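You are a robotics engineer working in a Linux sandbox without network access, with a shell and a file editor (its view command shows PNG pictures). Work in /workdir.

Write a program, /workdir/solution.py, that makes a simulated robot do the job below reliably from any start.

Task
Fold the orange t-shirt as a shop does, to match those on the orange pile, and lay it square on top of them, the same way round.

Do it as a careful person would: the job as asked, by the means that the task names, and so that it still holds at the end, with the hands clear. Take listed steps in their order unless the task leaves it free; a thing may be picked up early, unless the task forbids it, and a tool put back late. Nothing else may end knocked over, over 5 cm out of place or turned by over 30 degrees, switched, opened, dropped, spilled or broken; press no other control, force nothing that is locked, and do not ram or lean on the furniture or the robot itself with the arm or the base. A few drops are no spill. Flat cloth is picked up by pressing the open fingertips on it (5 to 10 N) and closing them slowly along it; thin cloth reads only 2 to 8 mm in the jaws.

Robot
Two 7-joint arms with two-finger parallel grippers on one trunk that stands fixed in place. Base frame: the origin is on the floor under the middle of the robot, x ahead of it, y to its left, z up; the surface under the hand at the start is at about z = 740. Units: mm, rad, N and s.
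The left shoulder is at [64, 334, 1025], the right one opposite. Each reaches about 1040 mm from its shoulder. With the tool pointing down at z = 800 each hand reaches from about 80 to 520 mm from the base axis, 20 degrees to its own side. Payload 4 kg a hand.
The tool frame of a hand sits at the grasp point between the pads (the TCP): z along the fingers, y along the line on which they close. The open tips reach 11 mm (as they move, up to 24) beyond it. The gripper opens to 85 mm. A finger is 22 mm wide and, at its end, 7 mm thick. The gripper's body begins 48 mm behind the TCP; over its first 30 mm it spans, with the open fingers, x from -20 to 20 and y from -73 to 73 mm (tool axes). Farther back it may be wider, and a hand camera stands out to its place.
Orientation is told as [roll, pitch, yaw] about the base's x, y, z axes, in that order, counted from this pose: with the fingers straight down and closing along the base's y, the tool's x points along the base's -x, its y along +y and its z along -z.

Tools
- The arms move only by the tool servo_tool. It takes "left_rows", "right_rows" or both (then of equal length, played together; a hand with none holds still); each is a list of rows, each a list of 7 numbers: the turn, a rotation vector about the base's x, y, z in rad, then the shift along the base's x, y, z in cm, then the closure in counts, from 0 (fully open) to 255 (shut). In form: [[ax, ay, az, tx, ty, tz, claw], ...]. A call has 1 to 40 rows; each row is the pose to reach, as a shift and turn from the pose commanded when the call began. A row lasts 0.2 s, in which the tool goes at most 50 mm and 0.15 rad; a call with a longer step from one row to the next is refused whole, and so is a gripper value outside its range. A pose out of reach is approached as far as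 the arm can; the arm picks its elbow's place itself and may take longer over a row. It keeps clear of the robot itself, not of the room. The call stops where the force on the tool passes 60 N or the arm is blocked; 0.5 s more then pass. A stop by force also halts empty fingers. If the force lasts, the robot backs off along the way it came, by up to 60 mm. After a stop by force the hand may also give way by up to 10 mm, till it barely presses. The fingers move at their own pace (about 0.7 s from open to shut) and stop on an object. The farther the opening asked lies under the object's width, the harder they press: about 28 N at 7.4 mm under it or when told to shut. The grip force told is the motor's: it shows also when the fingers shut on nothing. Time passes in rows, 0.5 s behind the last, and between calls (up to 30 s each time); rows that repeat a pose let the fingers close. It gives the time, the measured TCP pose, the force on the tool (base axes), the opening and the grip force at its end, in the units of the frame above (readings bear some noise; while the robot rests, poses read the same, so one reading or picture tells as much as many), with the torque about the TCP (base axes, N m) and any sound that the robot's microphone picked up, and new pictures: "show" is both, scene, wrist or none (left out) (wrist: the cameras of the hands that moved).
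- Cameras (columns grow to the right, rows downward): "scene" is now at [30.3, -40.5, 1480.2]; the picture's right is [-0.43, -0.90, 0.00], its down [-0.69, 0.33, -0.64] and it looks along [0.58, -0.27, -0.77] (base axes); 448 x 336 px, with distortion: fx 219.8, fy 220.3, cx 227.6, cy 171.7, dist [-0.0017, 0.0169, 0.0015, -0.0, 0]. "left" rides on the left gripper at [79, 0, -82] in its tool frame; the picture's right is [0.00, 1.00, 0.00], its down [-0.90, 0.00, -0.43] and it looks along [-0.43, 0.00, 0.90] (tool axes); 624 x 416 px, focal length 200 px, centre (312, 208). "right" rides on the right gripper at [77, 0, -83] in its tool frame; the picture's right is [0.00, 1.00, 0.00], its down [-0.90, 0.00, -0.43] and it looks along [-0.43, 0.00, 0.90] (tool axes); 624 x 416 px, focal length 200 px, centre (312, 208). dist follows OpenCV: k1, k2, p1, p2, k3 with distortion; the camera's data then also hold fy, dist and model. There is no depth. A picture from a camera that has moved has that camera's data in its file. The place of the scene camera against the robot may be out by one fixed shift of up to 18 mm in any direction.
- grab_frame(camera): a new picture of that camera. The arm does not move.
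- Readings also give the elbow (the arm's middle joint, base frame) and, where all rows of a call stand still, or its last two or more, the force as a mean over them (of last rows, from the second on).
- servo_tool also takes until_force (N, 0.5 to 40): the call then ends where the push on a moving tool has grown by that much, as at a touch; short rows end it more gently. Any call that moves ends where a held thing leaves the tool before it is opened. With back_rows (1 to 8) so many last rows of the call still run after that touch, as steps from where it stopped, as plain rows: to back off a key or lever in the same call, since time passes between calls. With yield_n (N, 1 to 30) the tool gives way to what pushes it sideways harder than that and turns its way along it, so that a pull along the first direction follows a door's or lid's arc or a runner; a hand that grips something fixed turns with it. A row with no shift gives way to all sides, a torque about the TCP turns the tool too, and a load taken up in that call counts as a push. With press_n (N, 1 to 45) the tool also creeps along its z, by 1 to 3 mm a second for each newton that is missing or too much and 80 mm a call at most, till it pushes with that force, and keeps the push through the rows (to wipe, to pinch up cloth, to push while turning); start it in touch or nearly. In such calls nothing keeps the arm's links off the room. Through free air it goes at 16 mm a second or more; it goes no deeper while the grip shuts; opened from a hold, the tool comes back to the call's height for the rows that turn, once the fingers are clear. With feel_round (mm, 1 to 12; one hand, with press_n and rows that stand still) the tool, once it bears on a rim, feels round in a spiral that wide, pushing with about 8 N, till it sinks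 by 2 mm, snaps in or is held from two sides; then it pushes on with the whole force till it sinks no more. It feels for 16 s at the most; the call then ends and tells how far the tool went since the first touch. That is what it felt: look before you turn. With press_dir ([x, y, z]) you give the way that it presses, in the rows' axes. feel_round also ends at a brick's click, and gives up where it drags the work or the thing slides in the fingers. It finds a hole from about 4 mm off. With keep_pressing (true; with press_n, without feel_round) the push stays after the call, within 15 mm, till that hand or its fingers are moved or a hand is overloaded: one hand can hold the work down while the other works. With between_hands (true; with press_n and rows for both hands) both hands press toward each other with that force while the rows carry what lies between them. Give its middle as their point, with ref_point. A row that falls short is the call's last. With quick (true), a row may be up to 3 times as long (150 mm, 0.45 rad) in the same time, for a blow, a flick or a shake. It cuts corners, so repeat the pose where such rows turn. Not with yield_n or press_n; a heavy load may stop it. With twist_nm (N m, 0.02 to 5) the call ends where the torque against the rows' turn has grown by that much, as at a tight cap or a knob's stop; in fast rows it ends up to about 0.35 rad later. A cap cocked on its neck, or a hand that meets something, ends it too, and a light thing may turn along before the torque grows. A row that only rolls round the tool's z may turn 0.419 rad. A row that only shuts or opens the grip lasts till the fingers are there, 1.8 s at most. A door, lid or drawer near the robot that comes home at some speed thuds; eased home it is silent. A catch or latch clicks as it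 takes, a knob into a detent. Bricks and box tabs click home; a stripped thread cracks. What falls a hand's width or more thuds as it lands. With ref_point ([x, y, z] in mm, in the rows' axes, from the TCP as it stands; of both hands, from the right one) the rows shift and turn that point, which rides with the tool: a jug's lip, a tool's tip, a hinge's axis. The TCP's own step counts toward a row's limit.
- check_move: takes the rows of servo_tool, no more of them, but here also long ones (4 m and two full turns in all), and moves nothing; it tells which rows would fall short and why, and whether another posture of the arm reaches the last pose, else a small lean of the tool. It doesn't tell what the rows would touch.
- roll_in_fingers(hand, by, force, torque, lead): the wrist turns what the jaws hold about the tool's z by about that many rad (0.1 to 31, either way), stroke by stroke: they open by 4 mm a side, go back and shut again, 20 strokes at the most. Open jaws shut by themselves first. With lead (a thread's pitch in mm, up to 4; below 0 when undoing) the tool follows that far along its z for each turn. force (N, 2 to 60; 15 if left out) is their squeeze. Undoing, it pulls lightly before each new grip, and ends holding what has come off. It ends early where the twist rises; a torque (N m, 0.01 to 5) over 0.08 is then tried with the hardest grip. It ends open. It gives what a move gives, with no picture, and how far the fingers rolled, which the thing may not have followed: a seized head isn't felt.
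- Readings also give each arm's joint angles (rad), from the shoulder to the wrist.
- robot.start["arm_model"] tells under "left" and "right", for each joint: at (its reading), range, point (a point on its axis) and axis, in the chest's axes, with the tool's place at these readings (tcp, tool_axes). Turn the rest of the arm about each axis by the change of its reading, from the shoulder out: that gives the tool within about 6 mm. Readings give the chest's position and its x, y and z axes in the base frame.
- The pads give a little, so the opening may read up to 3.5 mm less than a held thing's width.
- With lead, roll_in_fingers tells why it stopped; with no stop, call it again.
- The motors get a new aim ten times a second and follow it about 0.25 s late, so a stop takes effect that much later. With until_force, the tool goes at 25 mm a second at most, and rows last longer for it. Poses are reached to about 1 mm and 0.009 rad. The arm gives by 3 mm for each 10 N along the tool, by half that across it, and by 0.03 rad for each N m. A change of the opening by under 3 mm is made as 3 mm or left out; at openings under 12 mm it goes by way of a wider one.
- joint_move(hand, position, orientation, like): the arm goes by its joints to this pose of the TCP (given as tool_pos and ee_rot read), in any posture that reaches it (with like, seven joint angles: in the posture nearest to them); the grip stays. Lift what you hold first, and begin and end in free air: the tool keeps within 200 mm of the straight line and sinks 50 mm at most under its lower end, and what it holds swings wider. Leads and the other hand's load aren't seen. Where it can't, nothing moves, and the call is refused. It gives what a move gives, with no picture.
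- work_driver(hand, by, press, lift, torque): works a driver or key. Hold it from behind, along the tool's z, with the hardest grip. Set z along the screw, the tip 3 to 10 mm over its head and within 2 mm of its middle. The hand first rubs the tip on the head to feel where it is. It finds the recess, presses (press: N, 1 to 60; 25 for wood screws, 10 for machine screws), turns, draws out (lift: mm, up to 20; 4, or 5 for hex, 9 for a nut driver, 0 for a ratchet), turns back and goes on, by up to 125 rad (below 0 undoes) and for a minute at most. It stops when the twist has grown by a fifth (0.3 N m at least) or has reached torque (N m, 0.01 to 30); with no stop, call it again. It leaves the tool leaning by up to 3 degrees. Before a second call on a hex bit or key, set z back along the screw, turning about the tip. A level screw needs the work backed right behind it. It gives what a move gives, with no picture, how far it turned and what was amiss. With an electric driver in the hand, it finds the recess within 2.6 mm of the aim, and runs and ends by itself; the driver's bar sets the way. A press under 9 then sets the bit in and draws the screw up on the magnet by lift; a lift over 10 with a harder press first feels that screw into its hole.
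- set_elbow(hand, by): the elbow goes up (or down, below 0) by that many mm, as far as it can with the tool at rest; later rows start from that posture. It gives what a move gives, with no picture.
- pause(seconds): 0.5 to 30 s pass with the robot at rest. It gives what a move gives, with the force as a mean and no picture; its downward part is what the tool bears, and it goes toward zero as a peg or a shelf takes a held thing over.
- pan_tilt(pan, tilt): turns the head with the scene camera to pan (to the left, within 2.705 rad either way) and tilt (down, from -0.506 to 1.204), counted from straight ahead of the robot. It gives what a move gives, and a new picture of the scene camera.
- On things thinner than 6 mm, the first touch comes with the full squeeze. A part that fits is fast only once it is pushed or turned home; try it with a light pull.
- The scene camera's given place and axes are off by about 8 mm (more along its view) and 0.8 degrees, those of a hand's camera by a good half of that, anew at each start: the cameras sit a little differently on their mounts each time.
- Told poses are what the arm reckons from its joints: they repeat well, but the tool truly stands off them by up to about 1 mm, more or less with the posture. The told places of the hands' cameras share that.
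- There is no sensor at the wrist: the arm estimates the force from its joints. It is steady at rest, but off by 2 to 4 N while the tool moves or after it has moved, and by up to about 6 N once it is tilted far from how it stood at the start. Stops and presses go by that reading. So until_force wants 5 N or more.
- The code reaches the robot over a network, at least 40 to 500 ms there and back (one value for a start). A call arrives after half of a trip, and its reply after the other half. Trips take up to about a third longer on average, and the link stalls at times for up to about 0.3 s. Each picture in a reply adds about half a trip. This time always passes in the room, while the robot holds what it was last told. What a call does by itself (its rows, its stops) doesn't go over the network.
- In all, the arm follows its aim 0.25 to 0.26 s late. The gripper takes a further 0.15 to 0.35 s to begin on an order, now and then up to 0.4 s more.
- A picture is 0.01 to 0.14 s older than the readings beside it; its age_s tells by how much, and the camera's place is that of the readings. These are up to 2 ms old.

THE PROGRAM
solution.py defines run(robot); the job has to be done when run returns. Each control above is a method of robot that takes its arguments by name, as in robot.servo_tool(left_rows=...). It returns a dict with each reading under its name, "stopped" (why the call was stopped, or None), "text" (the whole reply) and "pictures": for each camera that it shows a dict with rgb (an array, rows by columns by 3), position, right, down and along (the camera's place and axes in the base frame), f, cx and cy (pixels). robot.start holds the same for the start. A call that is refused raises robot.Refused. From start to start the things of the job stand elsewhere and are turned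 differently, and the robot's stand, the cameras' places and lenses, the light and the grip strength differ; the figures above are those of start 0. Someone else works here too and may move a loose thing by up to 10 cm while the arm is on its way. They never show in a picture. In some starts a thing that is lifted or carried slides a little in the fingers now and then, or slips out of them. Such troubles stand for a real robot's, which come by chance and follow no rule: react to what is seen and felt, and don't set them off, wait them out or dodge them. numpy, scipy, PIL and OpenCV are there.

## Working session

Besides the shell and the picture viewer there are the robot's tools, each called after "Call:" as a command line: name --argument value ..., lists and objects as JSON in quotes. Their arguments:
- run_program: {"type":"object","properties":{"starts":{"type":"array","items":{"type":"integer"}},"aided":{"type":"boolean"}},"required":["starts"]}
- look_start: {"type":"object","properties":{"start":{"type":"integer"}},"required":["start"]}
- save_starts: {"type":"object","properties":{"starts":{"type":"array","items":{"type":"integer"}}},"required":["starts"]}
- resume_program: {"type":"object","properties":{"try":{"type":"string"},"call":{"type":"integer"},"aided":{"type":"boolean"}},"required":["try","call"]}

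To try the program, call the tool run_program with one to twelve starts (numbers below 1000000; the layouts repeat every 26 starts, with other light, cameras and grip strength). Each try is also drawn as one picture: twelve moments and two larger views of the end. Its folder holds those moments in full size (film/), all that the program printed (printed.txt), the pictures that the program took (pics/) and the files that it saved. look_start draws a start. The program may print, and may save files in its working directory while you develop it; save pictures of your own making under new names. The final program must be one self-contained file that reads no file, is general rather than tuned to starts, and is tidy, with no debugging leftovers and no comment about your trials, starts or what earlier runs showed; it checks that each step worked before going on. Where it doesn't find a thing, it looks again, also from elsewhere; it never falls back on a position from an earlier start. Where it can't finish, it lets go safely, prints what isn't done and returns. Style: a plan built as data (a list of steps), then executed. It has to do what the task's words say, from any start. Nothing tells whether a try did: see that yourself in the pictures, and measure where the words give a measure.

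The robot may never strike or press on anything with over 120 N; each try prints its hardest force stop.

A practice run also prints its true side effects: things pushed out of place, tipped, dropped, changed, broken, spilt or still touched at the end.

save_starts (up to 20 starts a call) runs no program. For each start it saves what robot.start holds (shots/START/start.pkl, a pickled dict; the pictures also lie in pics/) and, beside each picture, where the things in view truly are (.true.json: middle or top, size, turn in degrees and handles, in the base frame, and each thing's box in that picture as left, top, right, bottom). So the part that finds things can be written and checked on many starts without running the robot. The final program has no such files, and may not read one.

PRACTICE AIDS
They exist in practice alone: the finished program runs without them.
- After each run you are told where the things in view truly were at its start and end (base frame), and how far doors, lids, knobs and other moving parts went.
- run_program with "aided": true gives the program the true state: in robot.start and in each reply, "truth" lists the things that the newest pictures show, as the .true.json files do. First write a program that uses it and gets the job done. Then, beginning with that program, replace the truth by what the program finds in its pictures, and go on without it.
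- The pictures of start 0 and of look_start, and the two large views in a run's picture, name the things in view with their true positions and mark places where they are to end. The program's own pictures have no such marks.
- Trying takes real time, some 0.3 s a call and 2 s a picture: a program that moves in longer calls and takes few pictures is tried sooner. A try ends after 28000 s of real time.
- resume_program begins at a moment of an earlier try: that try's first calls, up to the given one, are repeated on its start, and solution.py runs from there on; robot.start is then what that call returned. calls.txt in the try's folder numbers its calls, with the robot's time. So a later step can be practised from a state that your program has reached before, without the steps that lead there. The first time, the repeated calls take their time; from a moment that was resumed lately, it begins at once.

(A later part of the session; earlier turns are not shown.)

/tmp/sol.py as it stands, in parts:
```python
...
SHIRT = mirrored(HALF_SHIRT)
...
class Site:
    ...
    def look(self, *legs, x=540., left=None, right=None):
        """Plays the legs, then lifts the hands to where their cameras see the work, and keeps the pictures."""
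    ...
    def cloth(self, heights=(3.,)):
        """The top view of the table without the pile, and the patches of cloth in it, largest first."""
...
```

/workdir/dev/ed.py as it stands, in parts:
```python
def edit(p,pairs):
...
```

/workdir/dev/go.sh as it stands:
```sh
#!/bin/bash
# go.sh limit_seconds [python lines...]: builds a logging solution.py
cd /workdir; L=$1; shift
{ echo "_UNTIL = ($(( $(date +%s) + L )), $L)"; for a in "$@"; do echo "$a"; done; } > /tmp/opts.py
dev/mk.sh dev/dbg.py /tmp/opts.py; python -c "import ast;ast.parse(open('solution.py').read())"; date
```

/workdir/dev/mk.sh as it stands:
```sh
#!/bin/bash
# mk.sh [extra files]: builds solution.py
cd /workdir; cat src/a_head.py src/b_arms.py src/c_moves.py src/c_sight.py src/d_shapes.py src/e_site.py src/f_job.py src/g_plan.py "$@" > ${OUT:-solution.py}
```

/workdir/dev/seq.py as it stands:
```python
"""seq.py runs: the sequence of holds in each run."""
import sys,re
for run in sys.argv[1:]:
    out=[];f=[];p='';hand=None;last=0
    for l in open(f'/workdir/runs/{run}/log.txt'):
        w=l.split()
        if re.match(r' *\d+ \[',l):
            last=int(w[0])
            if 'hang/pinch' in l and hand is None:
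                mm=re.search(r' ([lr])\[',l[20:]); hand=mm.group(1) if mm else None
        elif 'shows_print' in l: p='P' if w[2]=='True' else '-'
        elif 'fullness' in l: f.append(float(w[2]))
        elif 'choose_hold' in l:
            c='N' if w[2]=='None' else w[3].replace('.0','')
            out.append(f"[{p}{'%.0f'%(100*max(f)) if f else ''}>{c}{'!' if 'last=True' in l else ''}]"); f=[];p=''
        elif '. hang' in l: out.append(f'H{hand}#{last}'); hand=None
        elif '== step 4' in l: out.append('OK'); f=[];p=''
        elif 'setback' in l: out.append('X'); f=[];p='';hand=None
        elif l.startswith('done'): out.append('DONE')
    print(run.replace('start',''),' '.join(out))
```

```bash
cd /workdir; cat > /tmp/e3.py <<'EOF'
import sys; sys.path.insert(0,'/workdir/dev')
from ed import edit
edit('f_job',[
("    def hang(self, piece):\n","""    def heap(self):
        \"\"\"The outline of the shirt where it may lie thick. Near the robot the fingers hide a heap, so they go to its sides.\"\"\"
        piece = self.cloth((2., 14.))[1][0]
        x, y = piece.centre
        if piece.area > .25 * SHIRT.area or x > 465:
            return piece
        self.look(x=420., left=min(y + 280, 850.), right=max(y - 280, -800.))
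        return self.cloth((2., 14.))[1][0]

    def hang(self, piece):
"""),
("self.hang(self.cloth((2., 14.))[1][0]), None","self.hang(self.heap()), None"),
])
edit('g_plan',[
("MOST_MISHAPS = 12\n","MOST_MISHAPS = 12\nLATEST_FRESH_START_S = 840.\n"),
("            index -= step.fallback\n","            index -= step.fallback\n            if job.arms.reading['time'] > LATEST_FRESH_START_S:\n                break\n"),
])
EOF
python /tmp/e3.py; OUT=/tmp/sol.py dev/mk.sh; OMP_NUM_THREADS=1 timeout 500 python dev/mock.py 0 4 20 | tail -8; sed -n '/def choose_hold/,/def check_open/p' src/f_job.py
```

```text
   MOCK look_at_pile/look wall 2 [ 397. -305.  891.] elbow [ 128. -341. 1440.] wrist [ 350. -352. 1218.] q [-0.09  0.16 -0.01  2.19 -0.24  0.67  0.26]
   MOCK put_pile_back/straighten_pile/carry_pile/slide_pile near 23 [341. -39. 813.] [694. -43. 813.] links ((19), (8)) q [ 1.1  0.6  0.2  1.8  0.   0.6 -1. ] [ 0.6  1.1  0.5  0.8 -0.4  1.3 -0.3]
   MOCK put_pile_back/push_pile/slide_pile wall 14 [ 408. -261.  885.] elbow [ 197. -330. 1422.] wrist [ 419. -364. 1202.] q [ 0.04  0.33  0.18  2.02 -0.46  0.92 -1.14]
== layout 20 (416, -912)
done
   sim 276 s, cpu 17 s, elbows 8 calls 81 [None, '-90.0 -6', '-90.0 -14']
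   MOCK fold_length/pinch near 16 [ 390. -389.  819.] [ 639. -393.  815.] links ((19), (5)) q [ 1.2  1.   0.1  1.   0.1  0.7 -0.4] [-0.1  0.8  0.1  1.4 -0.2  0.8  0.8]
   MOCK put_pile_back/straighten_pile/carry_pile/slide_pile near 69 [ 341. -270.  816.] [ 702. -268.  817.] links ((18), (6)) q [ 1.1  1.  -0.1  1.   0.1  1.1 -1.2] [ 0.4  0.9  0.6  1.3 -0.6  0.9  0.3]
    def choose_hold(self, last):
        """The best two-handed hold for the shirt as it lies now, other than at the `last` places held.

        There is none for a shirt that lies open with its collar away from the right: that has to be hung anew."""
        self.find_pile()
        top, (piece, *_) = self.cloth()
        holds = []

        def useful(hold):
            return hold.cost() < 40 and any(norm(hold.grips[hand].point - last[hand][:2]) > 130 for hand in HANDS)
        frame, score = self.recognise(piece) if piece.area > .45 * SHIRT.area else (None, 0.)
        self.shirt = frame if score > .33 else None
        if self.shirt:
            hem_hand = LEFT if abs(wrap(COLLAR_RIGHT - frame.angle)) < 118 else RIGHT
            if piece.area > .6 * SHIRT.area and abs(wrap(COLLAR_RIGHT - frame.angle)) > 65:
                return None
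            face_up = shows_print(self.views, frame.moved((PRINT_U, 0)))
            holds = list(filter(useful, self.shirt_holds(top, piece, frame, hem_hand, face_up)))
        if not holds and self.guesses < 2:
            self.guesses += 1
            holds = list(filter(useful, self.guessed_holds(piece)))
        return min(holds, key=Hold.cost, default=None)

    def open_out(self):
        """Takes the shirt up and lays it out again, until it comes to lie face down with its far edge still in the hands."""
        arms = self.arms
        last = {hand: SHOULDER[hand] for hand in HANDS}
        for _ in range(9):
            hold = self.choose_hold(last)
            if not hold or self.lays > (5 if hold.last else 2):
                length, self.shirt = self.hang(self.heap()), None
                self.lay_away(length, 620, IN_REACH)
            else:
                self.lays, self.hangs, self.shirt = self.lays + 1, 0, None
                pinch(arms, hold.grips)
                self.lay_away(hold.span, 730, DRAWN_TAUT)
                if hold.collar:
                    hand = LEFT if hold.collar == COLLAR_RIGHT else RIGHT
                    self.shirt = Frame(arms.tip(hand)[:2] + vec(-165, 20 * SIDE[hand]), hold.collar)
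                if hold.last:
                    return
            arms.move({'speed': 200, **{hand: Aim(above(arms.tip(hand), 30), None, arms.aim[hand].lean) for hand in HANDS}}, slack=50.)
            arms.holding, last = set(), {hand: arms.tip(hand) for hand in HANDS}
            self.look({'rows': 3, **{hand: Aim(gap=34.) for hand in HANDS}},
                      {hand: Aim(arms.tip(hand) + vec(-10, SIDE[hand] * 25, 110)) for hand in HANDS})
        raise Mishap('the shirt would not lie flat')

    def check_open(self):
```

```bash
cd /workdir; python dev/seq.py $(cd runs; ls -d 030_* 031_* 035_*) | cut -c1-200; dev/go.sh 5700
```

```text
030_104 [>N] Hl#13 [-75>-90] [P88>-90!] OK DONE
030_105 [>N] Hl#13 [-85>-90] [P99>-90!] X [-83>-90] [P94>-90!] OK DONE
030_106 [>N] Hl#13 [-65>-90] [P96>-90!] OK DONE
030_107 [>N] Hl#12 [-80>-90] [P>N] Hr#29 [-97>-90] [P97>-90!] OK DONE
030_108 [>N] X [>N] Hl#33 [-91>N] Hl#47 [>-90] [>N] Hl#73 [P87>90] [-91>0] X [>N] Hl#105 [-74>0] [-61>-90] [P>None] [-78>-90] [-86>-90] [-81>-90] X [>N] Hl#189 [-98>90]
030_109 [>N] Hl#15 [-83>-90] [P100>-90!] OK DONE
030_110 [>N] Hl#23 [-100>-90] [->N] X [>N] Hl#54 [-55>90] [>N] Hl#80 [-84>90] [P100>90] [-100>90] [P99>0] [P59>-90] [-94>-90] X [>N] Hl#140 [->-90] [-80>-90] [P91>-90] [->N] Hr#173 [-99>-90] [P91>-90!
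030_111 [>N] Hl#12 [-87>-90] [P96>-90!] OK DONE
030_112 [>N] Hl#18 [-92>-90] [P96>-90!] OK DONE
030_113 [>N] Hl#12 [-87>-90] [P100>-90!] OK DONE
030_114 [>N] Hl#13 [-65>-90] [P70>-90!] OK X X [-59>-90] [P100>-90] [-84>-90] [P75>-90!] X X [-94>-90] Hr#80 [-48>-90] [-56>-90] [P86>-90] [-75>-90] [-77>-90] [-71>-90] Hr#123 [-86>-90] [-97>-90] [P75
030_115 [>N] Hl#23 [-74>-90] [-96>-90] [P100>-90!] OK X X [>N] Hl#74 [->90] [->None] [P93>0] [P72>-90] [-97>-90] [P97>-90!] OK DONE
031_116 [>N] Hl#12 [-84>-90] [P99>-90!] OK DONE
031_117 [>N] Hl#12 [P87>-90] [P93>-90!] OK DONE
031_118 [>N] Hl#14 [-89>-90] [P>None] [-74>-90] [P81>-90!] X X [-81>-90] [P72>-90!] X X [-72>-90] Hl#75 [-92>-90] [P67>-90!] X X [-84>-90] [P81>-90!] X X [-64>-90] [P65>-90!] X X [->None] Hl#137 [-42>
031_119 [>N] Hl#13 [-87>-90] [P>None] [-71>-90] [P90>-90!] OK DONE
031_120 [>N] Hl#12 [-84>-90] [P>None] [-61>-90] [P99>-90!] OK DONE
031_121 [>N] Hl#25 [-75>-90] [-99>-90] [P100>-90!] OK X X [-62>-90] [P>None] [-97>-90] Hl#89 [->-90] [P100>-90!] OK DONE
031_123 [>N] Hl#12 [-84>-90] [P99>-90!] OK DONE
031_124 [>N] X [>N] Hl#20 [-87>-90] [P93>-90!] OK DONE
031_125 [>N] Hl#12 [-84>-90] [P99>-90!] OK DONE
031_126 [>N] X [>N] Hl#22 [-94>-90] [P97>-90!] OK DONE
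031_127 [>N] Hl#13 [-72>-90] [P93>-90!] OK DONE
031_129 [>N] Hl#13 [-74>-90] [P96>-90!] X X [-91>-90] [P78>-90!] X X [-94>-90] [P77>-90!] X X [-84>-90] Hl#74 [-38>-90] [P61>-90] [-62>-90] [P86>-90!] X X [-56>-90] [-72>-90] Hl#119 [-84>-90] [->None]
035_0 [>N] Hl#13 [-88>-90]
035_1 [>N] Hl#13 [-81>-90]
035_10 [>N] Hl#13 [-87>-90]
035_12 [>N] Hl#13 [-88>-90]
035_13 [>N] Hl#12 [-83>-90]
035_15 [>N] Hl#13 [-87>-90]
035_19 [>N] Hl#13 [-87>-90]
035_2 [>N] Hl#13 [-86>-90]
035_25 [>N] Hl#15 [-87>-90]
035_5 [>N] Hl#13 [-86>-90]
035_7 [>N] Hl#12 [-88>-90]
035_9 [>N] Hl#12 [-87>-90]
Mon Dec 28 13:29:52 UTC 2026
```

Call:
run_program --starts '[133,134,136,137,138,140,141,144,147,150,152,155]' --aided false

```text
start 133: the program ran to its end; ended at 254 s after 81 calls; force stops 0; side effects: none; picture: runs/036_start133/film.png
truly, at the start (base frame, mm): orange t-shirt middle [611.0, -128.0, 781.0], its own corners (two of the hem, then the upper outer ends) [[469.0, -143.0, 742.0], [604.0, -111.0, 741.0], [564.0, -233.0, 743.0], [516.0, -84.0, 741.0]], the middle of its top edge [743.0, -79.0, 749.0], 13% lying open; folded orange t-shirt middle [616.0, -613.0, 769.0], turned -89.0 degrees; folded orange t-shirt middle [622.0, -608.0, 749.0], turned -91.0 degrees
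truly, at the end (base frame, mm): orange t-shirt middle [592.0, -610.0, 791.0], its own corners (two of the hem, then the upper outer ends) [[692.0, -617.0, 788.0], [691.0, -676.0, 794.0], [623.0, -624.0, 784.0], [682.0, -504.0, 801.0]], the middle of its top edge [789.0, -617.0, 781.0], 30% lying open; folded orange t-shirt middle [613.0, -612.0, 769.0], turned -90.0 degrees; folded orange t-shirt middle [619.0, -615.0, 749.0], turned -91.0 degrees
done

start 134: the program ran to its end; ended at 802 s after 242 calls; force stops 0; side effects: cs pile was pushed out of place; cs tee is still touched; picture: runs/036_start134/film.png
truly, at the start (base frame, mm): orange t-shirt middle [420.0, 573.0, 781.0], its own corners (two of the hem, then the upper outer ends) [[278.0, 563.0, 742.0], [414.0, 590.0, 741.0], [369.0, 470.0, 743.0], [327.0, 620.0, 741.0]], the middle of its top edge [554.0, 617.0, 749.0], 13% lying open; folded orange t-shirt middle [417.0, 88.0, 769.0], turned -89.0 degrees; folded orange t-shirt middle [422.0, 92.0, 749.0], turned -91.0 degrees
truly, at the end (base frame, mm): orange t-shirt middle [768.0, 517.0, 750.0], its own corners (two of the hem, then the upper outer ends) [[878.0, 123.0, 747.0], [698.0, 316.0, 743.0], [841.0, 758.0, 771.0], [475.0, 483.0, 748.0]], the middle of its top edge [716.0, 770.0, 742.0], 56% lying open
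setback: the shirt would not lie flat
setback: the right hand got no cloth

start 136: the program ran to its end; ended at 704 s after 269 calls; force stops 1, the hardest at 60 N; side effects: none; picture: runs/036_start136/film.png
truly, at the start (base frame, mm): orange t-shirt middle [645.0, 393.0, 781.0], its own corners (two of the hem, then the upper outer ends) [[517.0, 455.0, 742.0], [648.0, 411.0, 741.0], [550.0, 328.0, 743.0], [587.0, 481.0, 741.0]], the middle of its top edge [783.0, 365.0, 749.0], 13% lying open; folded orange t-shirt middle [566.0, -63.0, 769.0], turned -89.0 degrees; folded orange t-shirt middle [572.0, -58.0, 749.0], turned -91.0 degrees
truly, at the end (base frame, mm): orange t-shirt middle [542.0, -58.0, 792.0], its own corners (two of the hem, then the upper outer ends) [[635.0, -105.0, 789.0], [661.0, -162.0, 788.0], [592.0, -76.0, 794.0], [614.0, 68.0, 792.0]], the middle of its top edge [725.0, -42.0, 784.0], 30% lying open; folded orange t-shirt middle [571.0, -55.0, 769.0], turned -90.0 degrees; folded orange t-shirt middle [575.0, -58.0, 749.0], turned -90.0 degrees
setback: the left hand fell short of its place
setback: the left hand fell short of its place
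setback: the left hand fell short of its place
setback: the left hand fell short of its place
setback: the folded shirt is not the size of those on the pile
done

start 137: the program ran to its end; ended at 280 s after 83 calls; force stops 0; side effects: none; picture: runs/036_start137/film.png
truly, at the start (base frame, mm): orange t-shirt middle [449.0, 61.0, 781.0], its own corners (two of the hem, then the upper outer ends) [[309.0, 87.0, 742.0], [447.0, 79.0, 741.0], [374.0, -26.0, 743.0], [370.0, 130.0, 741.0]], the middle of its top edge [589.0, 71.0, 749.0], 13% lying open; folded orange t-shirt middle [466.0, -462.0, 769.0], turned -89.0 degrees; folded orange t-shirt middle [472.0, -458.0, 749.0], turned -91.0 degrees
truly, at the end (base frame, mm): orange t-shirt middle [440.0, -459.0, 791.0], its own corners (two of the hem, then the upper outer ends) [[546.0, -444.0, 791.0], [556.0, -473.0, 785.0], [500.0, -572.0, 808.0], [511.0, -376.0, 803.0]], the middle of its top edge [628.0, -472.0, 781.0], 30% lying open; folded orange t-shirt middle [461.0, -461.0, 769.0], turned -91.0 degrees; folded orange t-shirt middle [466.0, -464.0, 749.0], turned -91.0 degrees
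done

start 138: the program ran to its end; ended at 300 s after 90 calls; force stops 0; side effects: none; picture: runs/036_start138/film.png
truly, at the start (base frame, mm): orange t-shirt middle [489.0, 350.0, 781.0], its own corners (two of the hem, then the upper outer ends) [[349.0, 377.0, 742.0], [487.0, 368.0, 741.0], [413.0, 264.0, 743.0], [411.0, 420.0, 741.0]], the middle of its top edge [629.0, 357.0, 749.0], 13% lying open; folded orange t-shirt middle [416.0, -112.0, 769.0], turned -89.0 degrees; folded orange t-shirt middle [422.0, -108.0, 749.0], turned -91.0 degrees
truly, at the end (base frame, mm): orange t-shirt middle [399.0, -103.0, 792.0], its own corners (two of the hem, then the upper outer ends) [[496.0, -99.0, 787.0], [514.0, -131.0, 788.0], [451.0, -213.0, 797.0], [470.0, 5.0, 808.0]], the middle of its top edge [586.0, -89.0, 781.0], 30% lying open; folded orange t-shirt middle [421.0, -110.0, 769.0], turned -89.0 degrees; folded orange t-shirt middle [423.0, -108.0, 749.0], turned -90.0 degrees
done

start 140: the program ran to its end; ended at 306 s after 86 calls; force stops 0; side effects: none; picture: runs/036_start140/film.png
truly, at the start (base frame, mm): orange t-shirt middle [553.0, -179.0, 781.0], its own corners (two of the hem, then the upper outer ends) [[413.0, -154.0, 742.0], [551.0, -161.0, 741.0], [478.0, -267.0, 743.0], [474.0, -110.0, 741.0]], the middle of its top edge [693.0, -169.0, 749.0], 13% lying open; folded orange t-shirt middle [466.0, -662.0, 769.0], turned -89.0 degrees; folded orange t-shirt middle [472.0, -658.0, 749.0], turned -91.0 degrees
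truly, at the end (base frame, mm): orange t-shirt middle [443.0, -664.0, 791.0], its own corners (two of the hem, then the upper outer ends) [[554.0, -659.0, 797.0], [543.0, -733.0, 795.0], [461.0, -705.0, 785.0], [522.0, -542.0, 804.0]], the middle of its top edge [636.0, -669.0, 781.0], 30% lying open; folded orange t-shirt middle [464.0, -662.0, 769.0], turned -91.0 degrees; folded orange t-shirt middle [469.0, -665.0, 749.0], turned -91.0 degrees
done

start 141: the program ran to its end; ended at 476 s after 156 calls; force stops 0; side effects: none; picture: runs/036_start141/film.png
truly, at the start (base frame, mm): orange t-shirt middle [521.0, 429.0, 781.0], its own corners (two of the hem, then the upper outer ends) [[395.0, 496.0, 742.0], [525.0, 447.0, 741.0], [423.0, 368.0, 743.0], [467.0, 519.0, 741.0]], the middle of its top edge [658.0, 396.0, 749.0], 13% lying open; folded orange t-shirt middle [466.0, -62.0, 769.0], turned -89.0 degrees; folded orange t-shirt middle [472.0, -58.0, 749.0], turned -91.0 degrees
truly, at the end (base frame, mm): orange t-shirt middle [440.0, -64.0, 793.0], its own corners (two of the hem, then the upper outer ends) [[538.0, -31.0, 797.0], [532.0, -159.0, 793.0], [531.0, -115.0, 805.0], [425.0, -51.0, 789.0]], the middle of its top edge [641.0, -60.0, 781.0], 29% lying open; folded orange t-shirt middle [476.0, -62.0, 769.0], turned -88.0 degrees; folded orange t-shirt middle [479.0, -61.0, 749.0], turned -89.0 degrees
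done

start 144: the program ran to its end; ended at 364 s after 137 calls; force stops 0; side effects: cs pile was pushed out of place; picture: runs/036_start144/film.png
truly, at the start (base frame, mm): orange t-shirt middle [479.0, -248.0, 781.0], its own corners (two of the hem, then the upper outer ends) [[337.0, -263.0, 742.0], [472.0, -231.0, 741.0], [431.0, -353.0, 743.0], [384.0, -204.0, 741.0]], the middle of its top edge [611.0, -199.0, 749.0], 13% lying open
truly, at the end (base frame, mm): orange t-shirt middle [423.0, -235.0, 792.0], its own corners (two of the hem, then the upper outer ends) [[353.0, -229.0, 793.0], [319.0, -147.0, 798.0], [398.0, -227.0, 793.0], [319.0, -317.0, 802.0]], the middle of its top edge [236.0, -222.0, 764.0], 30% lying open; folded orange t-shirt middle [426.0, -232.0, 769.0], turned -93.0 degrees; folded orange t-shirt middle [426.0, -245.0, 749.0], turned -96.0 degrees
setback: the pile is not in line with the folded shirt
setback: the left hand fell short of its place
setback: 416.5563483652546 is not a number from -400 to 400
setback: 416.151854294905 is not a number from -400 to 400
setback: 417.0468477366053 is not a number from -400 to 400
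setback: stopped in row 2 (left hand): the arm was blocked (arm near t
setback: stopped in row 1 (left hand): the arm was blocked (arm near t
setback: 417.3423005354582 is not a number from -400 to 400
setback: stopped in row 1 (left hand): the arm was blocked (arm near t
setback: stopped in row 1 (left hand): the arm was blocked (arm near t
setback: stopped in row 1 (left hand): the arm was blocked (arm near t
setback: stopped in row 1 (left hand): the arm was blocked (arm near t
setback: stopped in row 1 (left hand): the arm was blocked (arm near t
setback: stopped in row 1 (left hand): the arm was blocked (arm near t
setback: stopped in row 1 (left hand): the arm was blocked (arm near t
setback: stopped in row 1 (left hand): the arm was blocked (arm near t
setback: stopped in row 1 (left hand): the arm was blocked (arm near t
setback: stopped in row 1 (left hand): the arm was blocked (arm near t
setback: stopped in row 1 (left hand): the arm was blocked (arm near t
setback: stopped in row 1 (left hand): the arm was blocked (arm near t
setback: stopped in row 1 (left hand): the arm was blocked (arm near t
setback: stopped in row 1 (left hand): the arm was blocked (arm near t
setback: stopped in row 1 (left hand): the arm was blocked (arm near t
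setback: stopped in row 1 (left hand): the arm was blocked (arm near t
setback: stopped in row 1 (left hand): the arm was blocked (arm near t
setback: stopped in row 1 (left hand): the arm was blocked (arm near t
setback: stopped in row 1 (left hand): the arm was blocked (arm near t
not done: put the pile back

start 147: the program ran to its end; ended at 372 s after 128 calls; force stops 0; side effects: none; picture: runs/036_start147/film.png
truly, at the start (base frame, mm): orange t-shirt middle [487.0, 498.0, 781.0], its own corners (two of the hem, then the upper outer ends) [[350.0, 536.0, 742.0], [486.0, 516.0, 741.0], [404.0, 418.0, 743.0], [415.0, 574.0, 741.0]], the middle of its top edge [627.0, 494.0, 749.0], 13% lying open; folded orange t-shirt middle [516.0, -13.0, 769.0], turned -89.0 degrees; folded orange t-shirt middle [522.0, -8.0, 749.0], turned -91.0 degrees
truly, at the end (base frame, mm): orange t-shirt middle [491.0, -15.0, 791.0], its own corners (two of the hem, then the upper outer ends) [[589.0, 20.0, 797.0], [627.0, -68.0, 786.0], [562.0, -92.0, 805.0], [487.0, 135.0, 749.0]], the middle of its top edge [676.0, -2.0, 781.0], 29% lying open; folded orange t-shirt middle [530.0, -10.0, 769.0], turned -88.0 degrees; folded orange t-shirt middle [531.0, -9.0, 749.0], turned -90.0 degrees
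done

start 150: the program ran to its end; ended at 297 s after 86 calls; force stops 0; side effects: none; picture: runs/036_start150/film.png
truly, at the start (base frame, mm): orange t-shirt middle [421.0, -482.0, 781.0], its own corners (two of the hem, then the upper outer ends) [[293.0, -419.0, 742.0], [424.0, -464.0, 741.0], [325.0, -546.0, 743.0], [363.0, -394.0, 741.0]], the middle of its top edge [558.0, -511.0, 749.0], 13% lying open
truly, at the end (base frame, mm): orange t-shirt middle [408.0, -916.0, 792.0], its own corners (two of the hem, then the upper outer ends) [[487.0, -886.0, 794.0], [503.0, -971.0, 795.0], [476.0, -985.0, 808.0], [432.0, -857.0, 788.0]], the middle of its top edge [607.0, -898.0, 781.0], 30% lying open; folded orange t-shirt middle [423.0, -912.0, 769.0], turned -91.0 degrees; folded orange t-shirt middle [429.0, -913.0, 749.0], turned -91.0 degrees
done

start 152: the program ran to its end; ended at 293 s after 87 calls; force stops 0; side effects: none; picture: runs/036_start152/film.png
truly, at the start (base frame, mm): orange t-shirt middle [418.0, -404.0, 781.0], its own corners (two of the hem, then the upper outer ends) [[291.0, -339.0, 742.0], [421.0, -386.0, 741.0], [320.0, -466.0, 743.0], [362.0, -315.0, 741.0]], the middle of its top edge [555.0, -435.0, 749.0], 13% lying open; folded orange t-shirt middle [416.0, -812.0, 769.0], turned -89.0 degrees; folded orange t-shirt middle [422.0, -808.0, 749.0], turned -91.0 degrees
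truly, at the end (base frame, mm): orange t-shirt middle [394.0, -817.0, 792.0], its own corners (two of the hem, then the upper outer ends) [[490.0, -835.0, 788.0], [500.0, -859.0, 785.0], [409.0, -849.0, 784.0], [427.0, -748.0, 805.0]], the middle of its top edge [593.0, -824.0, 781.0], 30% lying open; folded orange t-shirt middle [418.0, -816.0, 769.0], turned -90.0 degrees; folded orange t-shirt middle [424.0, -816.0, 749.0], turned -90.0 degrees
done

start 155: the program ran to its end; ended at 272 s after 83 calls; force stops 0; side effects: none; picture: runs/036_start155/film.png
truly, at the start (base frame, mm): orange t-shirt middle [653.0, -337.0, 781.0], its own corners (two of the hem, then the upper outer ends) [[546.0, -242.0, 742.0], [661.0, -320.0, 741.0], [543.0, -372.0, 743.0], [621.0, -236.0, 741.0]], the middle of its top edge [778.0, -401.0, 749.0], 13% lying open; folded orange t-shirt middle [566.0, -763.0, 769.0], turned -89.0 degrees; folded orange t-shirt middle [572.0, -758.0, 749.0], turned -91.0 degrees
truly, at the end (base frame, mm): orange t-shirt middle [550.0, -750.0, 791.0], its own corners (two of the hem, then the upper outer ends) [[648.0, -738.0, 789.0], [661.0, -781.0, 790.0], [587.0, -744.0, 788.0], [619.0, -653.0, 799.0]], the middle of its top edge [745.0, -755.0, 781.0], 30% lying open; folded orange t-shirt middle [565.0, -758.0, 769.0], turned -91.0 degrees; folded orange t-shirt middle [570.0, -761.0, 749.0], turned -91.0 degrees
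done
```

```bash
cd /workdir; rm -rf /tmp/src_036; cp -r src /tmp/src_036; python dev/seq.py $(cd runs; ls -d 036_*) | cut -c1-330; OMP_NUM_THREADS=1 python dev/end.py 036_start{133,136,137,138,140,141,147,150,152,155}
```

```text
036_133 [>N] Hl#12 [-84>-90] [P99>-90!] OK DONE
036_134 [>N] Hl#26 [-92>N] Hl#40 [>N] Hl#55 [-88>None] [>None] [-68>-90] [P>N] Hl#93 [>-90] [P>-90] X [-59>-90] [->N] X [->N] Hl#146 [>-90] [-51>-90] [P>-90] [P>N] Hl#192 [>N] Hl#209 [->90] [-67>N] Hl#233 [P>90]
036_136 [>N] Hl#24 [-65>-90] X [-67>-90] X [-67>-90] X [-67>-90] Hr#48 [-75>-90] [P99>-90!] OK X X [>N] Hl#152 [->90] [>N] Hl#175 [-88>-90] [P90>-90!] OK DONE
036_137 [>N] Hl#13 [-86>-90] [P100>-90!] OK DONE
036_138 [>N] Hl#18 [-88>-90] [P100>-90!] OK DONE
036_140 [>N] Hl#13 [-84>-90] [P100>-90!] OK DONE
036_141 [>N] Hl#23 [>90] [>N] Hl#42 [-94>90] [>N] Hl#63 [P88>-90] [-100>-90] [P97>-90!] OK DONE
036_144 [>N] Hl#13 [-91>-90] [P100>-90!] OK X X X X X X X X X X X X X X X X X X X X X X X X X X X
036_147 [>N] Hl#25 [P100>-90] [-100>-90] [P100>-90!] OK DONE
036_150 [>N] Hl#15 [-87>-90] [P97>-90!] OK DONE
036_152 [>N] Hl#15 [-89>-90] [P100>-90!] OK DONE
036_155 [>N] Hl#13 [>-90] [P100>-90!] OK DONE
036_start133  81 outline [-188, -149] [189, 155] size [377, 304]
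036_start136  269 outline [-191, -150] [182, 155] size [373, 305]
036_start137  83 outline [-184, -149] [187, 154] size [371, 304]
036_start138  90 outline [-185, -147] [185, 152] size [370, 300]
036_start140  86 outline [-185, -158] [186, 149] size [372, 307]
036_start141  156 outline [-191, -150] [186, 152] size [378, 302]
036_start147  128 outline [-184, -150] [182, 148] size [366, 298]
036_start150  86 outline [-190, -148] [186, 148] size [376, 296]
036_start152  87 outline [-193, -146] [189, 147] size [383, 293]
036_start155  83 outline [-194, -146] [187, 150] size [381, 296]
```

```bash
cd /workdir; grep -n "== step" runs/036_start144/log.txt | head -20; awk '/== step 7/{f=1} f' runs/036_start144/log.txt | grep -v "\. fit\|\. border" | cut -c1-230 | head -90
```

```text
1:== step 0 find the table, the pile and the shirt after call 0
11:== step 1 make room on the table after call 4
13:== step 2 lay the shirt out face down after call 5
57:== step 3 fold in the far side after call 27
69:== step 4 fold in the near sleeve after call 30
76:== step 5 fold in the near side after call 35
90:== step 6 fold the collar half over after call 41
102:== step 7 set the pile in line with the shirt after call 46
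136:== step 7 set the pile in line with the shirt after call 62
154:== step 8 draw the shirt onto the pile after call 69
161:== step 9 bring its collar to the middle after call 74
168:== step 10 put the pile back after call 77
212:== step 10 put the pile back after call 98
222:== step 10 put the pile back after call 103
231:== step 10 put the pile back after call 106
241:== step 10 put the pile back after call 110
251:== step 10 put the pile back after call 113
261:== step 10 put the pile back after call 116
271:== step 10 put the pile back after call 119
281:== step 10 put the pile back after call 122
== step 7 set the pile in line with the shirt after call 46
 47 [1623|179.1] look_at_pile/look           l[376, 100, 1151] F1 g85.3 r[376, -800, 1149] F1 g85.3  pic
 48 [1631|186.8] settle/swing_to            joint_mov r[376, -800, 1151] F1 g85.3  
      . find_pile True Fr(402,-760,179.5)
 49 [1633|189.3] turn_pile/push_pile         l[416, 342, 1151] F2 g85.3  
 50 [1637|191.9] push_pile/slide_pile        r[406, -939, 839] F2 g85.3  
 51 [1638|192.8] push_pile/slide_pile        r[407, -938, 815] F2 g85.3  
 52 [1642|195.7] push_pile/slide_pile        r[406, -937, 755] F1 g85.3  
 53 [1654|201.5] push_pile/slide_pile        r[406, -382, 754] F1 g85.3  
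 54 [1662|205.7] look_at_pile/look           l[376, 190, 1151] F2 g85.3 r[377, -290, 1151] F1 g85.3  pic
      . find_pile True Fr(403,-229,181.8)
 55 [1668|209.7] carry_pile/slide_pile       l[348, -54, 839] F1 g85.3 r[358, -409, 840] F1 g85.3  
 56 [1669|210.6] carry_pile/slide_pile       l[347, -53, 814] F2 g85.3 r[358, -409, 815] F1 g85.3  
 57 [1673|213.5] carry_pile/slide_pile       l[347, -53, 756] F2 g84.7 r[358, -409, 758] F2 g85.3  
 58 [1685|218.7] carry_pile/slide_pile       l[710, -172, 762] F3 g85.3 r[397, -187, 754] F4 g85.3  
 59 [1692|222.2] look_at_pile/look           l[467, 190, 1151] F0 g85.3 r[467, -290, 1151] F1 g85.3  pic
      . find_pile True Fr(552,-214,98.2)
      . straight (Fr(535,199,92.3) [298, 274]) 
      . shows_print True 
setback: the pile is not in line with the folded shirt
 60 [1693|223.8] _run_code/let_go            l[467, 190, 1151] F1 g85.3 r[467, -290, 1151] F1 g85.3  
 61 [1698|226.7] let_go/look                 l[536, 335, 1151] F1 g85.3 r[537, -224, 1150] F3 g85.3  pic
 62 [1706|233.5] settle/swing_to            joint_mov r[537, -224, 1151] F1 g85.3  
      . straight (Fr(536,202,91.6) [301, 276]) 
      . shows_print True 
== step 7 set the pile in line with the shirt after call 62
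 63 [1709|235.6] look_at_pile/look           l[468, 206, 1150] F2 g84.7 r[469, -273, 1151] F0 g85.3  pic
      . find_pile True Fr(552,-213,98.1)
 64 [1717|240.9] carry_pile/slide_pile       l[370, -187, 842] F1 g85.3 r[725, -138, 841] F2 g85.3  
 65 [1718|242.5] slide_pile/settle          set_elbow l[370, -188, 842] F1 g85.3  
      SHORT left hand out of reach, approached as far as the arm can: row 1
 66 [1720|244.1] carry_pile/slide_pile       l[368, -188, 816] F1 g84.7 r[725, -138, 815] F2 g85.3  
 67 [1724|247.1] carry_pile/slide_pile       l[369, -188, 759] F1 g84.7 r[724, -138, 759] F2 g85.3  
 68 [1728|248.9] carry_pile/slide_pile       l[395, -184, 754] F4 g85.3 r[704, -176, 758] F5 g85.3  
 69 [1736|253.8] look_at_pile/look           l[465, 191, 1151] F2 g85.3 r[464, -290, 1150] F2 g85.3  pic
      . find_pile True Fr(546,-221,95.4)
      . straight (Fr(535,200,92.1) [297, 273]) 
      . shows_print True 
== step 8 draw the shirt onto the pile after call 69
 70 [1741|257.3] stack/pinch                 l[655, 46, 840] F3 g58.0 r[422, 30, 839] F2 g58.0  
 71 [1826|261.7] stack/pinch                 l[654, 76, 787] F2 g6.4 r[420, 58, 789] F2 g7.2  
 72 [1945|266.4] _run_code/stack             l[658, -308, 844] F3 g6.1 r[438, -343, 849] F1 g7.2  
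 73 [1979|267.9] _run_code/stack             l[668, -347, 813] F9 g5.5 r[444, -396, 818] F7 g7.5  
 74 [2080|274.6] look_at_pile/look           l[463, 201, 1151] F1 g85.3 r[462, -281, 1151] F0 g85.3  pic
      . overhang [9, 12] 
== step 9 bring its collar to the middle after call 74
 75 [2084|277.0] centre_collar/neck_on_pile  r[487, -131, 940] F1 g85.3  pic
      . find_collar ([171, -5] 1.04) 
 76 [2086|278.4] check_collar/neck_on_pile   r[487, -131, 940] F1 g85.3  pic
      . find_collar ([171, -5] 1.03) 
 77 [2090|280.6] look_at_pile/look           l[463, 201, 1151] F3 g85.3 r[462, -281, 1150] F2 g85.3  pic
      . overhang [9, 12] 
== step 10 put the pile back after call 77
 78 [2093|281.9] look_at_pile/look           l[463, 201, 1151] F3 g85.3 r[462, -281, 1150] F2 g85.3  pic
      . find_pile True Fr(550,-230,94.0)
 79 [2098|286.7] carry_pile/slide_pile       l[372, -217, 842] F1 g85.3 r[729, -194, 840] F1 g85.3  
 80 [2100|287.7] carry_pile/slide_pile       l[372, -217, 817] F2 g85.3 r[729, -193, 815] F2 g85.3  
 81 [2104|290.7] carry_pile/slide_pile       l[371, -217, 760] F1 g85.3 r[728, -194, 758] F2 g85.3  
 82 [2198|295.0] carry_pile/slide_pile       l[376, -389, 761] F3 g85.3 r[380, -78, 756] F4 g85.3  
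 83 [2290|301.1] look_at_pile/look           l[377, -412, 803] F2 g85.3 r[375, -53, 790] F1 g85.3  pic
      SHORT right hand out of reach, approached as far as the arm can: row 5 (row 5: the arm would meet the other arm; short by 10.0 mm and 0.14 rad)
 84 [2292|302.3] look/settle                set_elbow l[378, -413, 804] F1 g85.3  
      SHORT left hand out of reach, approached as far as the arm can: row 1
 85 [2296|303.3] look_at_pile/look           l[377, -413, 810] F2 g85.3 r[374, -53, 790] F1 g85.3  pic
      SHORT left hand out of reach, approached as far as the arm can: row 1 (row 1: the arm would meet the other arm; short by 4.0 mm and 0.035 rad)
      SHORT right hand out of reach, approached as far as the arm can: row 1 (row 1: the arm would meet the other arm; short by 14.0 mm and 0.227 rad)
 86 [2297|304.5] look/settle                set_elbow l[377, -412, 810] F2 g85.3  
      SHORT left hand out of reach, approached as far as the arm can: row 1
 87 [2302|305.9] look_at_pile/look           l[378, -404, 828] F1 g85.3 r[374, -53, 790] F1 g85.3  pic
      SHORT right hand out of reach, approached as far as the arm can: row 1 (row 1: the arm would meet the other arm; short by 26.0 mm and 0.209 rad)
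 88 [2303|307.1] look/settle                set_elbow l[379, -404, 828] F2 g85.3  
      SHORT left hand out of reach, approached as far as the arm can: row 1
 89 [2307|308.2] look_at_pile/look           l[379, -404, 828] F2 g85.3 r[374, -53, 790] F1 g85.3  pic
      SHORT left hand out of reach, approached as far as the arm can: row 1 (row 1: the arm would meet the other arm; short by 9.0 mm and 0.052 rad)
      SHORT right hand out of reach, approached as far as the arm can: row 1 (row 1: the arm would meet the other arm; short by 25.0 mm and 0.209 rad)
 90 [2308|309.4] look/settle                set_elbow l[379, -404, 828] F2 g85.3  
      SHORT left hand out of reach, approached as far as the arm can: row 1
 91 [2314|311.5] look_at_pile/look           l[379, -392, 842] F2 g85.3 r[374, -54, 796] F2 g85.3  pic
      SHORT left hand out of reach, approached as far as the arm can: row 1 (row 1: the arm would meet the other arm; short by 6.0 mm and 0.017 rad)
      SHORT right hand out of reach, approached as far as the arm can: row 1 (row 1: the arm would meet the other arm; short by 22.0 mm and 0.175 rad)
 92 [2315|312.7] look/settle                set_elbow l[379, -392, 842] F2 g85.3  
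      SHORT left hand out of reach, approached as far as the arm can: row 1
 93 [2319|313.7] look_at_pile/look           l[379, -392, 842] F2 g85.3 r[374, -54, 796] F2 g85.3  pic
      SHORT left hand out of reach, approached as far as the arm can: row 1 (row 1: the arm would meet the other arm; short by 22.0 mm and 0.052 rad)
      SHORT right hand out of reach, approached as far as the arm can: row 1 (row 1: the arm would meet the other arm; short by 30.0 mm and 0.209 rad)
setback: the left hand fell short of its place
 94 [2320|315.2] _run_code/let_go            l[379, -392, 842] F2 g85.3 r[374, -54, 796] F2 g85.3  
 95 [2327|317.2] let_go/look                 l[371, -394, 865] F3 g85.3 r[374, -55, 835] F2 g85.3  pic
      SHORT left hand out of reach, approached as far as the arm can: row 4 (row 4: the arm would meet the robot's body; short by 3.0 mm and 0.087 rad)
 96 [2328|318.4] look/settle                set_elbow l[371, -394, 865] F3 g85.3  
```

View /tmp/m.png

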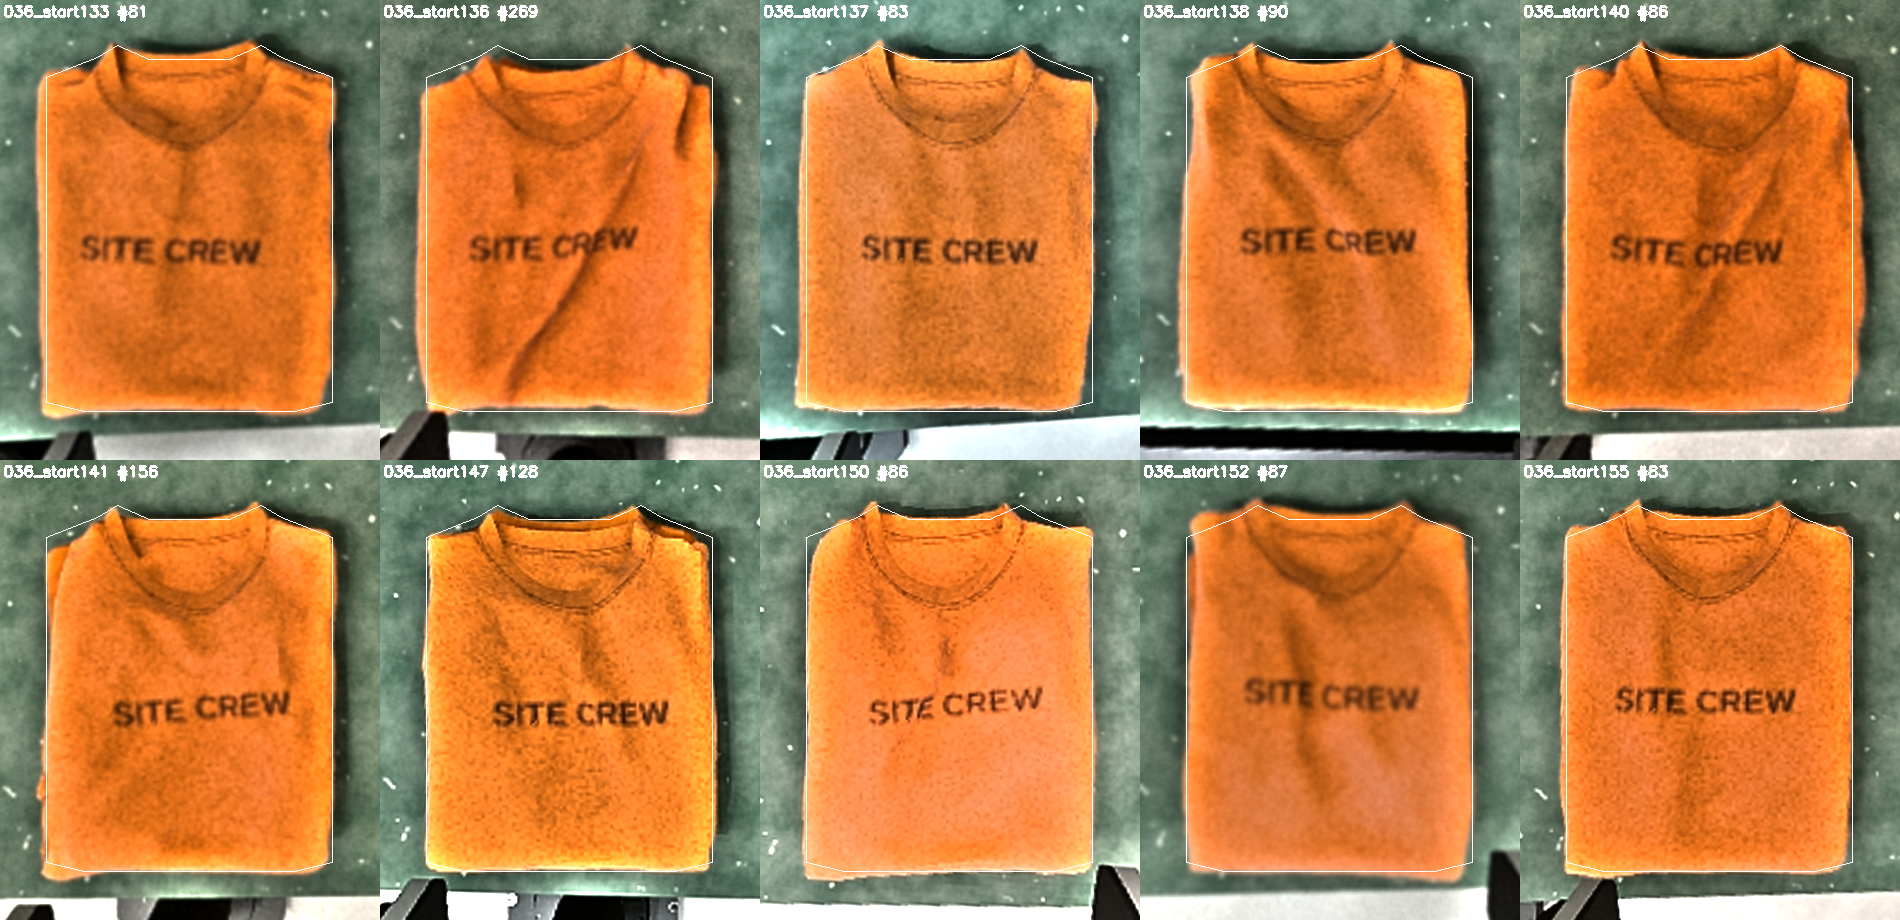

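```bash
cd /workdir; head -12 runs/036_start144/log.txt | cut -c1-170; for r in runs/03[0146]_*; do echo -n "${r:5:3}_${r:14} "; grep neckline $r/log.txt | head -2 | awk '{printf "%s ", $3}'; echo -n " | "; done; echo; grep -n -B3 -A1 "setback" runs/036_start136/log.txt | cut -c1-210 | head -60
```

```text
== step 0 find the table, the pile and the shirt after call 0
      . fit (Fr(402,-761,-1.1) 0.762) 
  1 [   4|  1.8] _run_code/survey           pan_tilt  pic
  2 [  12|  9.6] survey/swing_to            joint_mov l[416, 344, 1150] F2 g85.3  
  3 [  25| 20.6] survey/swing_to            joint_mov r[416, -731, 1151] F1 g85.3  
  4 [  28| 21.7] survey/look                 l[417, 344, 1151] F1 g85.3 r[416, -730, 1150] F1 g85.3  pic
      . fit (Fr(416,-761,0.5) 0.745) 
      . find_pile True Fr(416,-761,0.5)
      . neckline 0.43 
      . neckline 0.137 
== step 1 make room on the table after call 4
  5 [  34| 25.5] make_room/look              l[536, 335, 1150] F3 g85.3 r[536, -223, 1150] F1 g85.3  pic
030_104 0.0133 0.145  | 030_105 0.0106 0.143  | 030_106 0.00913 0.122  | 030_107 0.0153 0.126  | 030_108 0.0144 0.151  | 030_109 0.0138 0.125  | 030_110 0.0172 0.127  | 030_111 0.0182 0.151  | 030_112 0.00708 0.0672  | 030_113 0.0224 0.163  | 030_114 0.00934 0.155  | 030_115 0.0116 0.118  | 031_116 0.233 0.133  | 031_117 0.0249 0.127  | 031_118 0.0135 0.149  | 031_119 0.0115 0.135  | 031_120 0.0209 0.116  | 031_121 0.0118 0.118  | 031_123 0.016 0.0987  | 031_124 0.00138 0.132  | 031_125 0.0233 0.128  | 031_126 0.0174 0.144  | 031_127 0.0104 0.121  | 031_129 0.0203 0.128  | 034_105 0.0121 0.133  | 034_108 0.0135 0.149  | 034_110 0.0162 0.13  | 034_114 0.0106 0.15  | 034_115 0.0121 0.116  | 034_118 0.0134 0.149  | 034_119 0.0114 0.138  | 034_121 0.0116 0.12  | 034_123 0.0152 0.0964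  | 034_124 0.00131 0.131  | 034_129 0.0203 0.129  | 034_29 0.0128 0.108  | 036_133 0.013 0.129  | 036_134 0.00942 0.118  | 036_136 0.014 0.112  | 036_137 0.0215 0.128  | 036_138 0.00755 0.106  | 036_140 0.0119 0.123  | 036_141 0.0115 0.125  | 036_144 0.43 0.137  | 036_147 0.0145 0.141  | 036_150 0.00157 0.0936  | 036_152 0.014 0.134  | 036_155 0.0161 0.133  | 
53- 29 [ 565| 86.1] open_out/pinch              l[892, 718, 817] F1 g50.4 r[542, 323, 845] F2 g46.1  
54- 30 [ 566| 88.0] pinch/settle               set_elbow r[541, 323, 842] F2 g46.1  
55- 31 [ 568| 89.0] open_out/pinch              l[899, 724, 861] F3 g50.4 r[541, 323, 843] F2 g46.1  
56:setback: the left hand fell short of its place
57- 32 [ 569| 90.2] _run_code/let_go            l[899, 724, 860] F3 g50.4 r[541, 323, 843] F2 g46.1  
--
65-      . choose_hold Hold(collar -90.0 merit 8 last=False span 555 ['l[912, 697]', 'r[565, 330]']) 
66- 34 [ 578| 97.2] open_out/pinch              l[890, 716, 820] F2 g50.4 r[543, 324, 847] F1 g46.1  
67- 35 [ 579| 98.7] open_out/pinch              l[897, 721, 864] F2 g50.4 r[542, 321, 842] F1 g46.1  
68:setback: the left hand fell short of its place
69- 36 [ 581|100.6] _run_code/let_go            l[897, 721, 863] F2 g50.4 r[542, 321, 843] F1 g46.1  
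--
77-      . choose_hold Hold(collar -90.0 merit 8 last=False span 555 ['l[910, 694]', 'r[565, 332]']) 
78- 38 [ 589|106.9] open_out/pinch              l[891, 717, 815] F2 g50.4 r[542, 324, 846] F2 g46.1  
79- 39 [ 591|108.4] open_out/pinch              l[899, 725, 864] F2 g50.4 r[541, 324, 843] F2 g46.1  
80:setback: the left hand fell short of its place
81- 40 [ 592|110.3] _run_code/let_go            l[900, 725, 862] F2 g50.4 r[541, 324, 843] F2 g46.1  
--
237-      SHORT left hand out of reach, approached as far as the arm can: row 1
238-118 [2295|309.7] _run_code/stack             l[651, 65, 870] F10 g6.4 r[426, -70, 888] F11 g6.7  
239-      SHORT left hand out of reach, approached as far as the arm can: row 1 (row 1: joint 1 at its end (1 is at the shoulder); short by 43.0 mm and 0.052 rad)
240:setback: the left hand fell short of its place
241-119 [2327|311.4] _run_code/let_go            l[590, 352, 837] F4 g5.1 r[536, 70, 840] F2 g1.3 STOP stopped in row 5 (right hand): the force on the tool passed its limit at 60 N (the reading 
--
246-      . border [-165, -107] 
247-      . straight (Fr(541,280,91.5) [317, 208]) 
248-      . border [-152, -119] 
249:setback: the folded shirt is not the size of those on the pile
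250-== step 1 make room on the table after call 122
```

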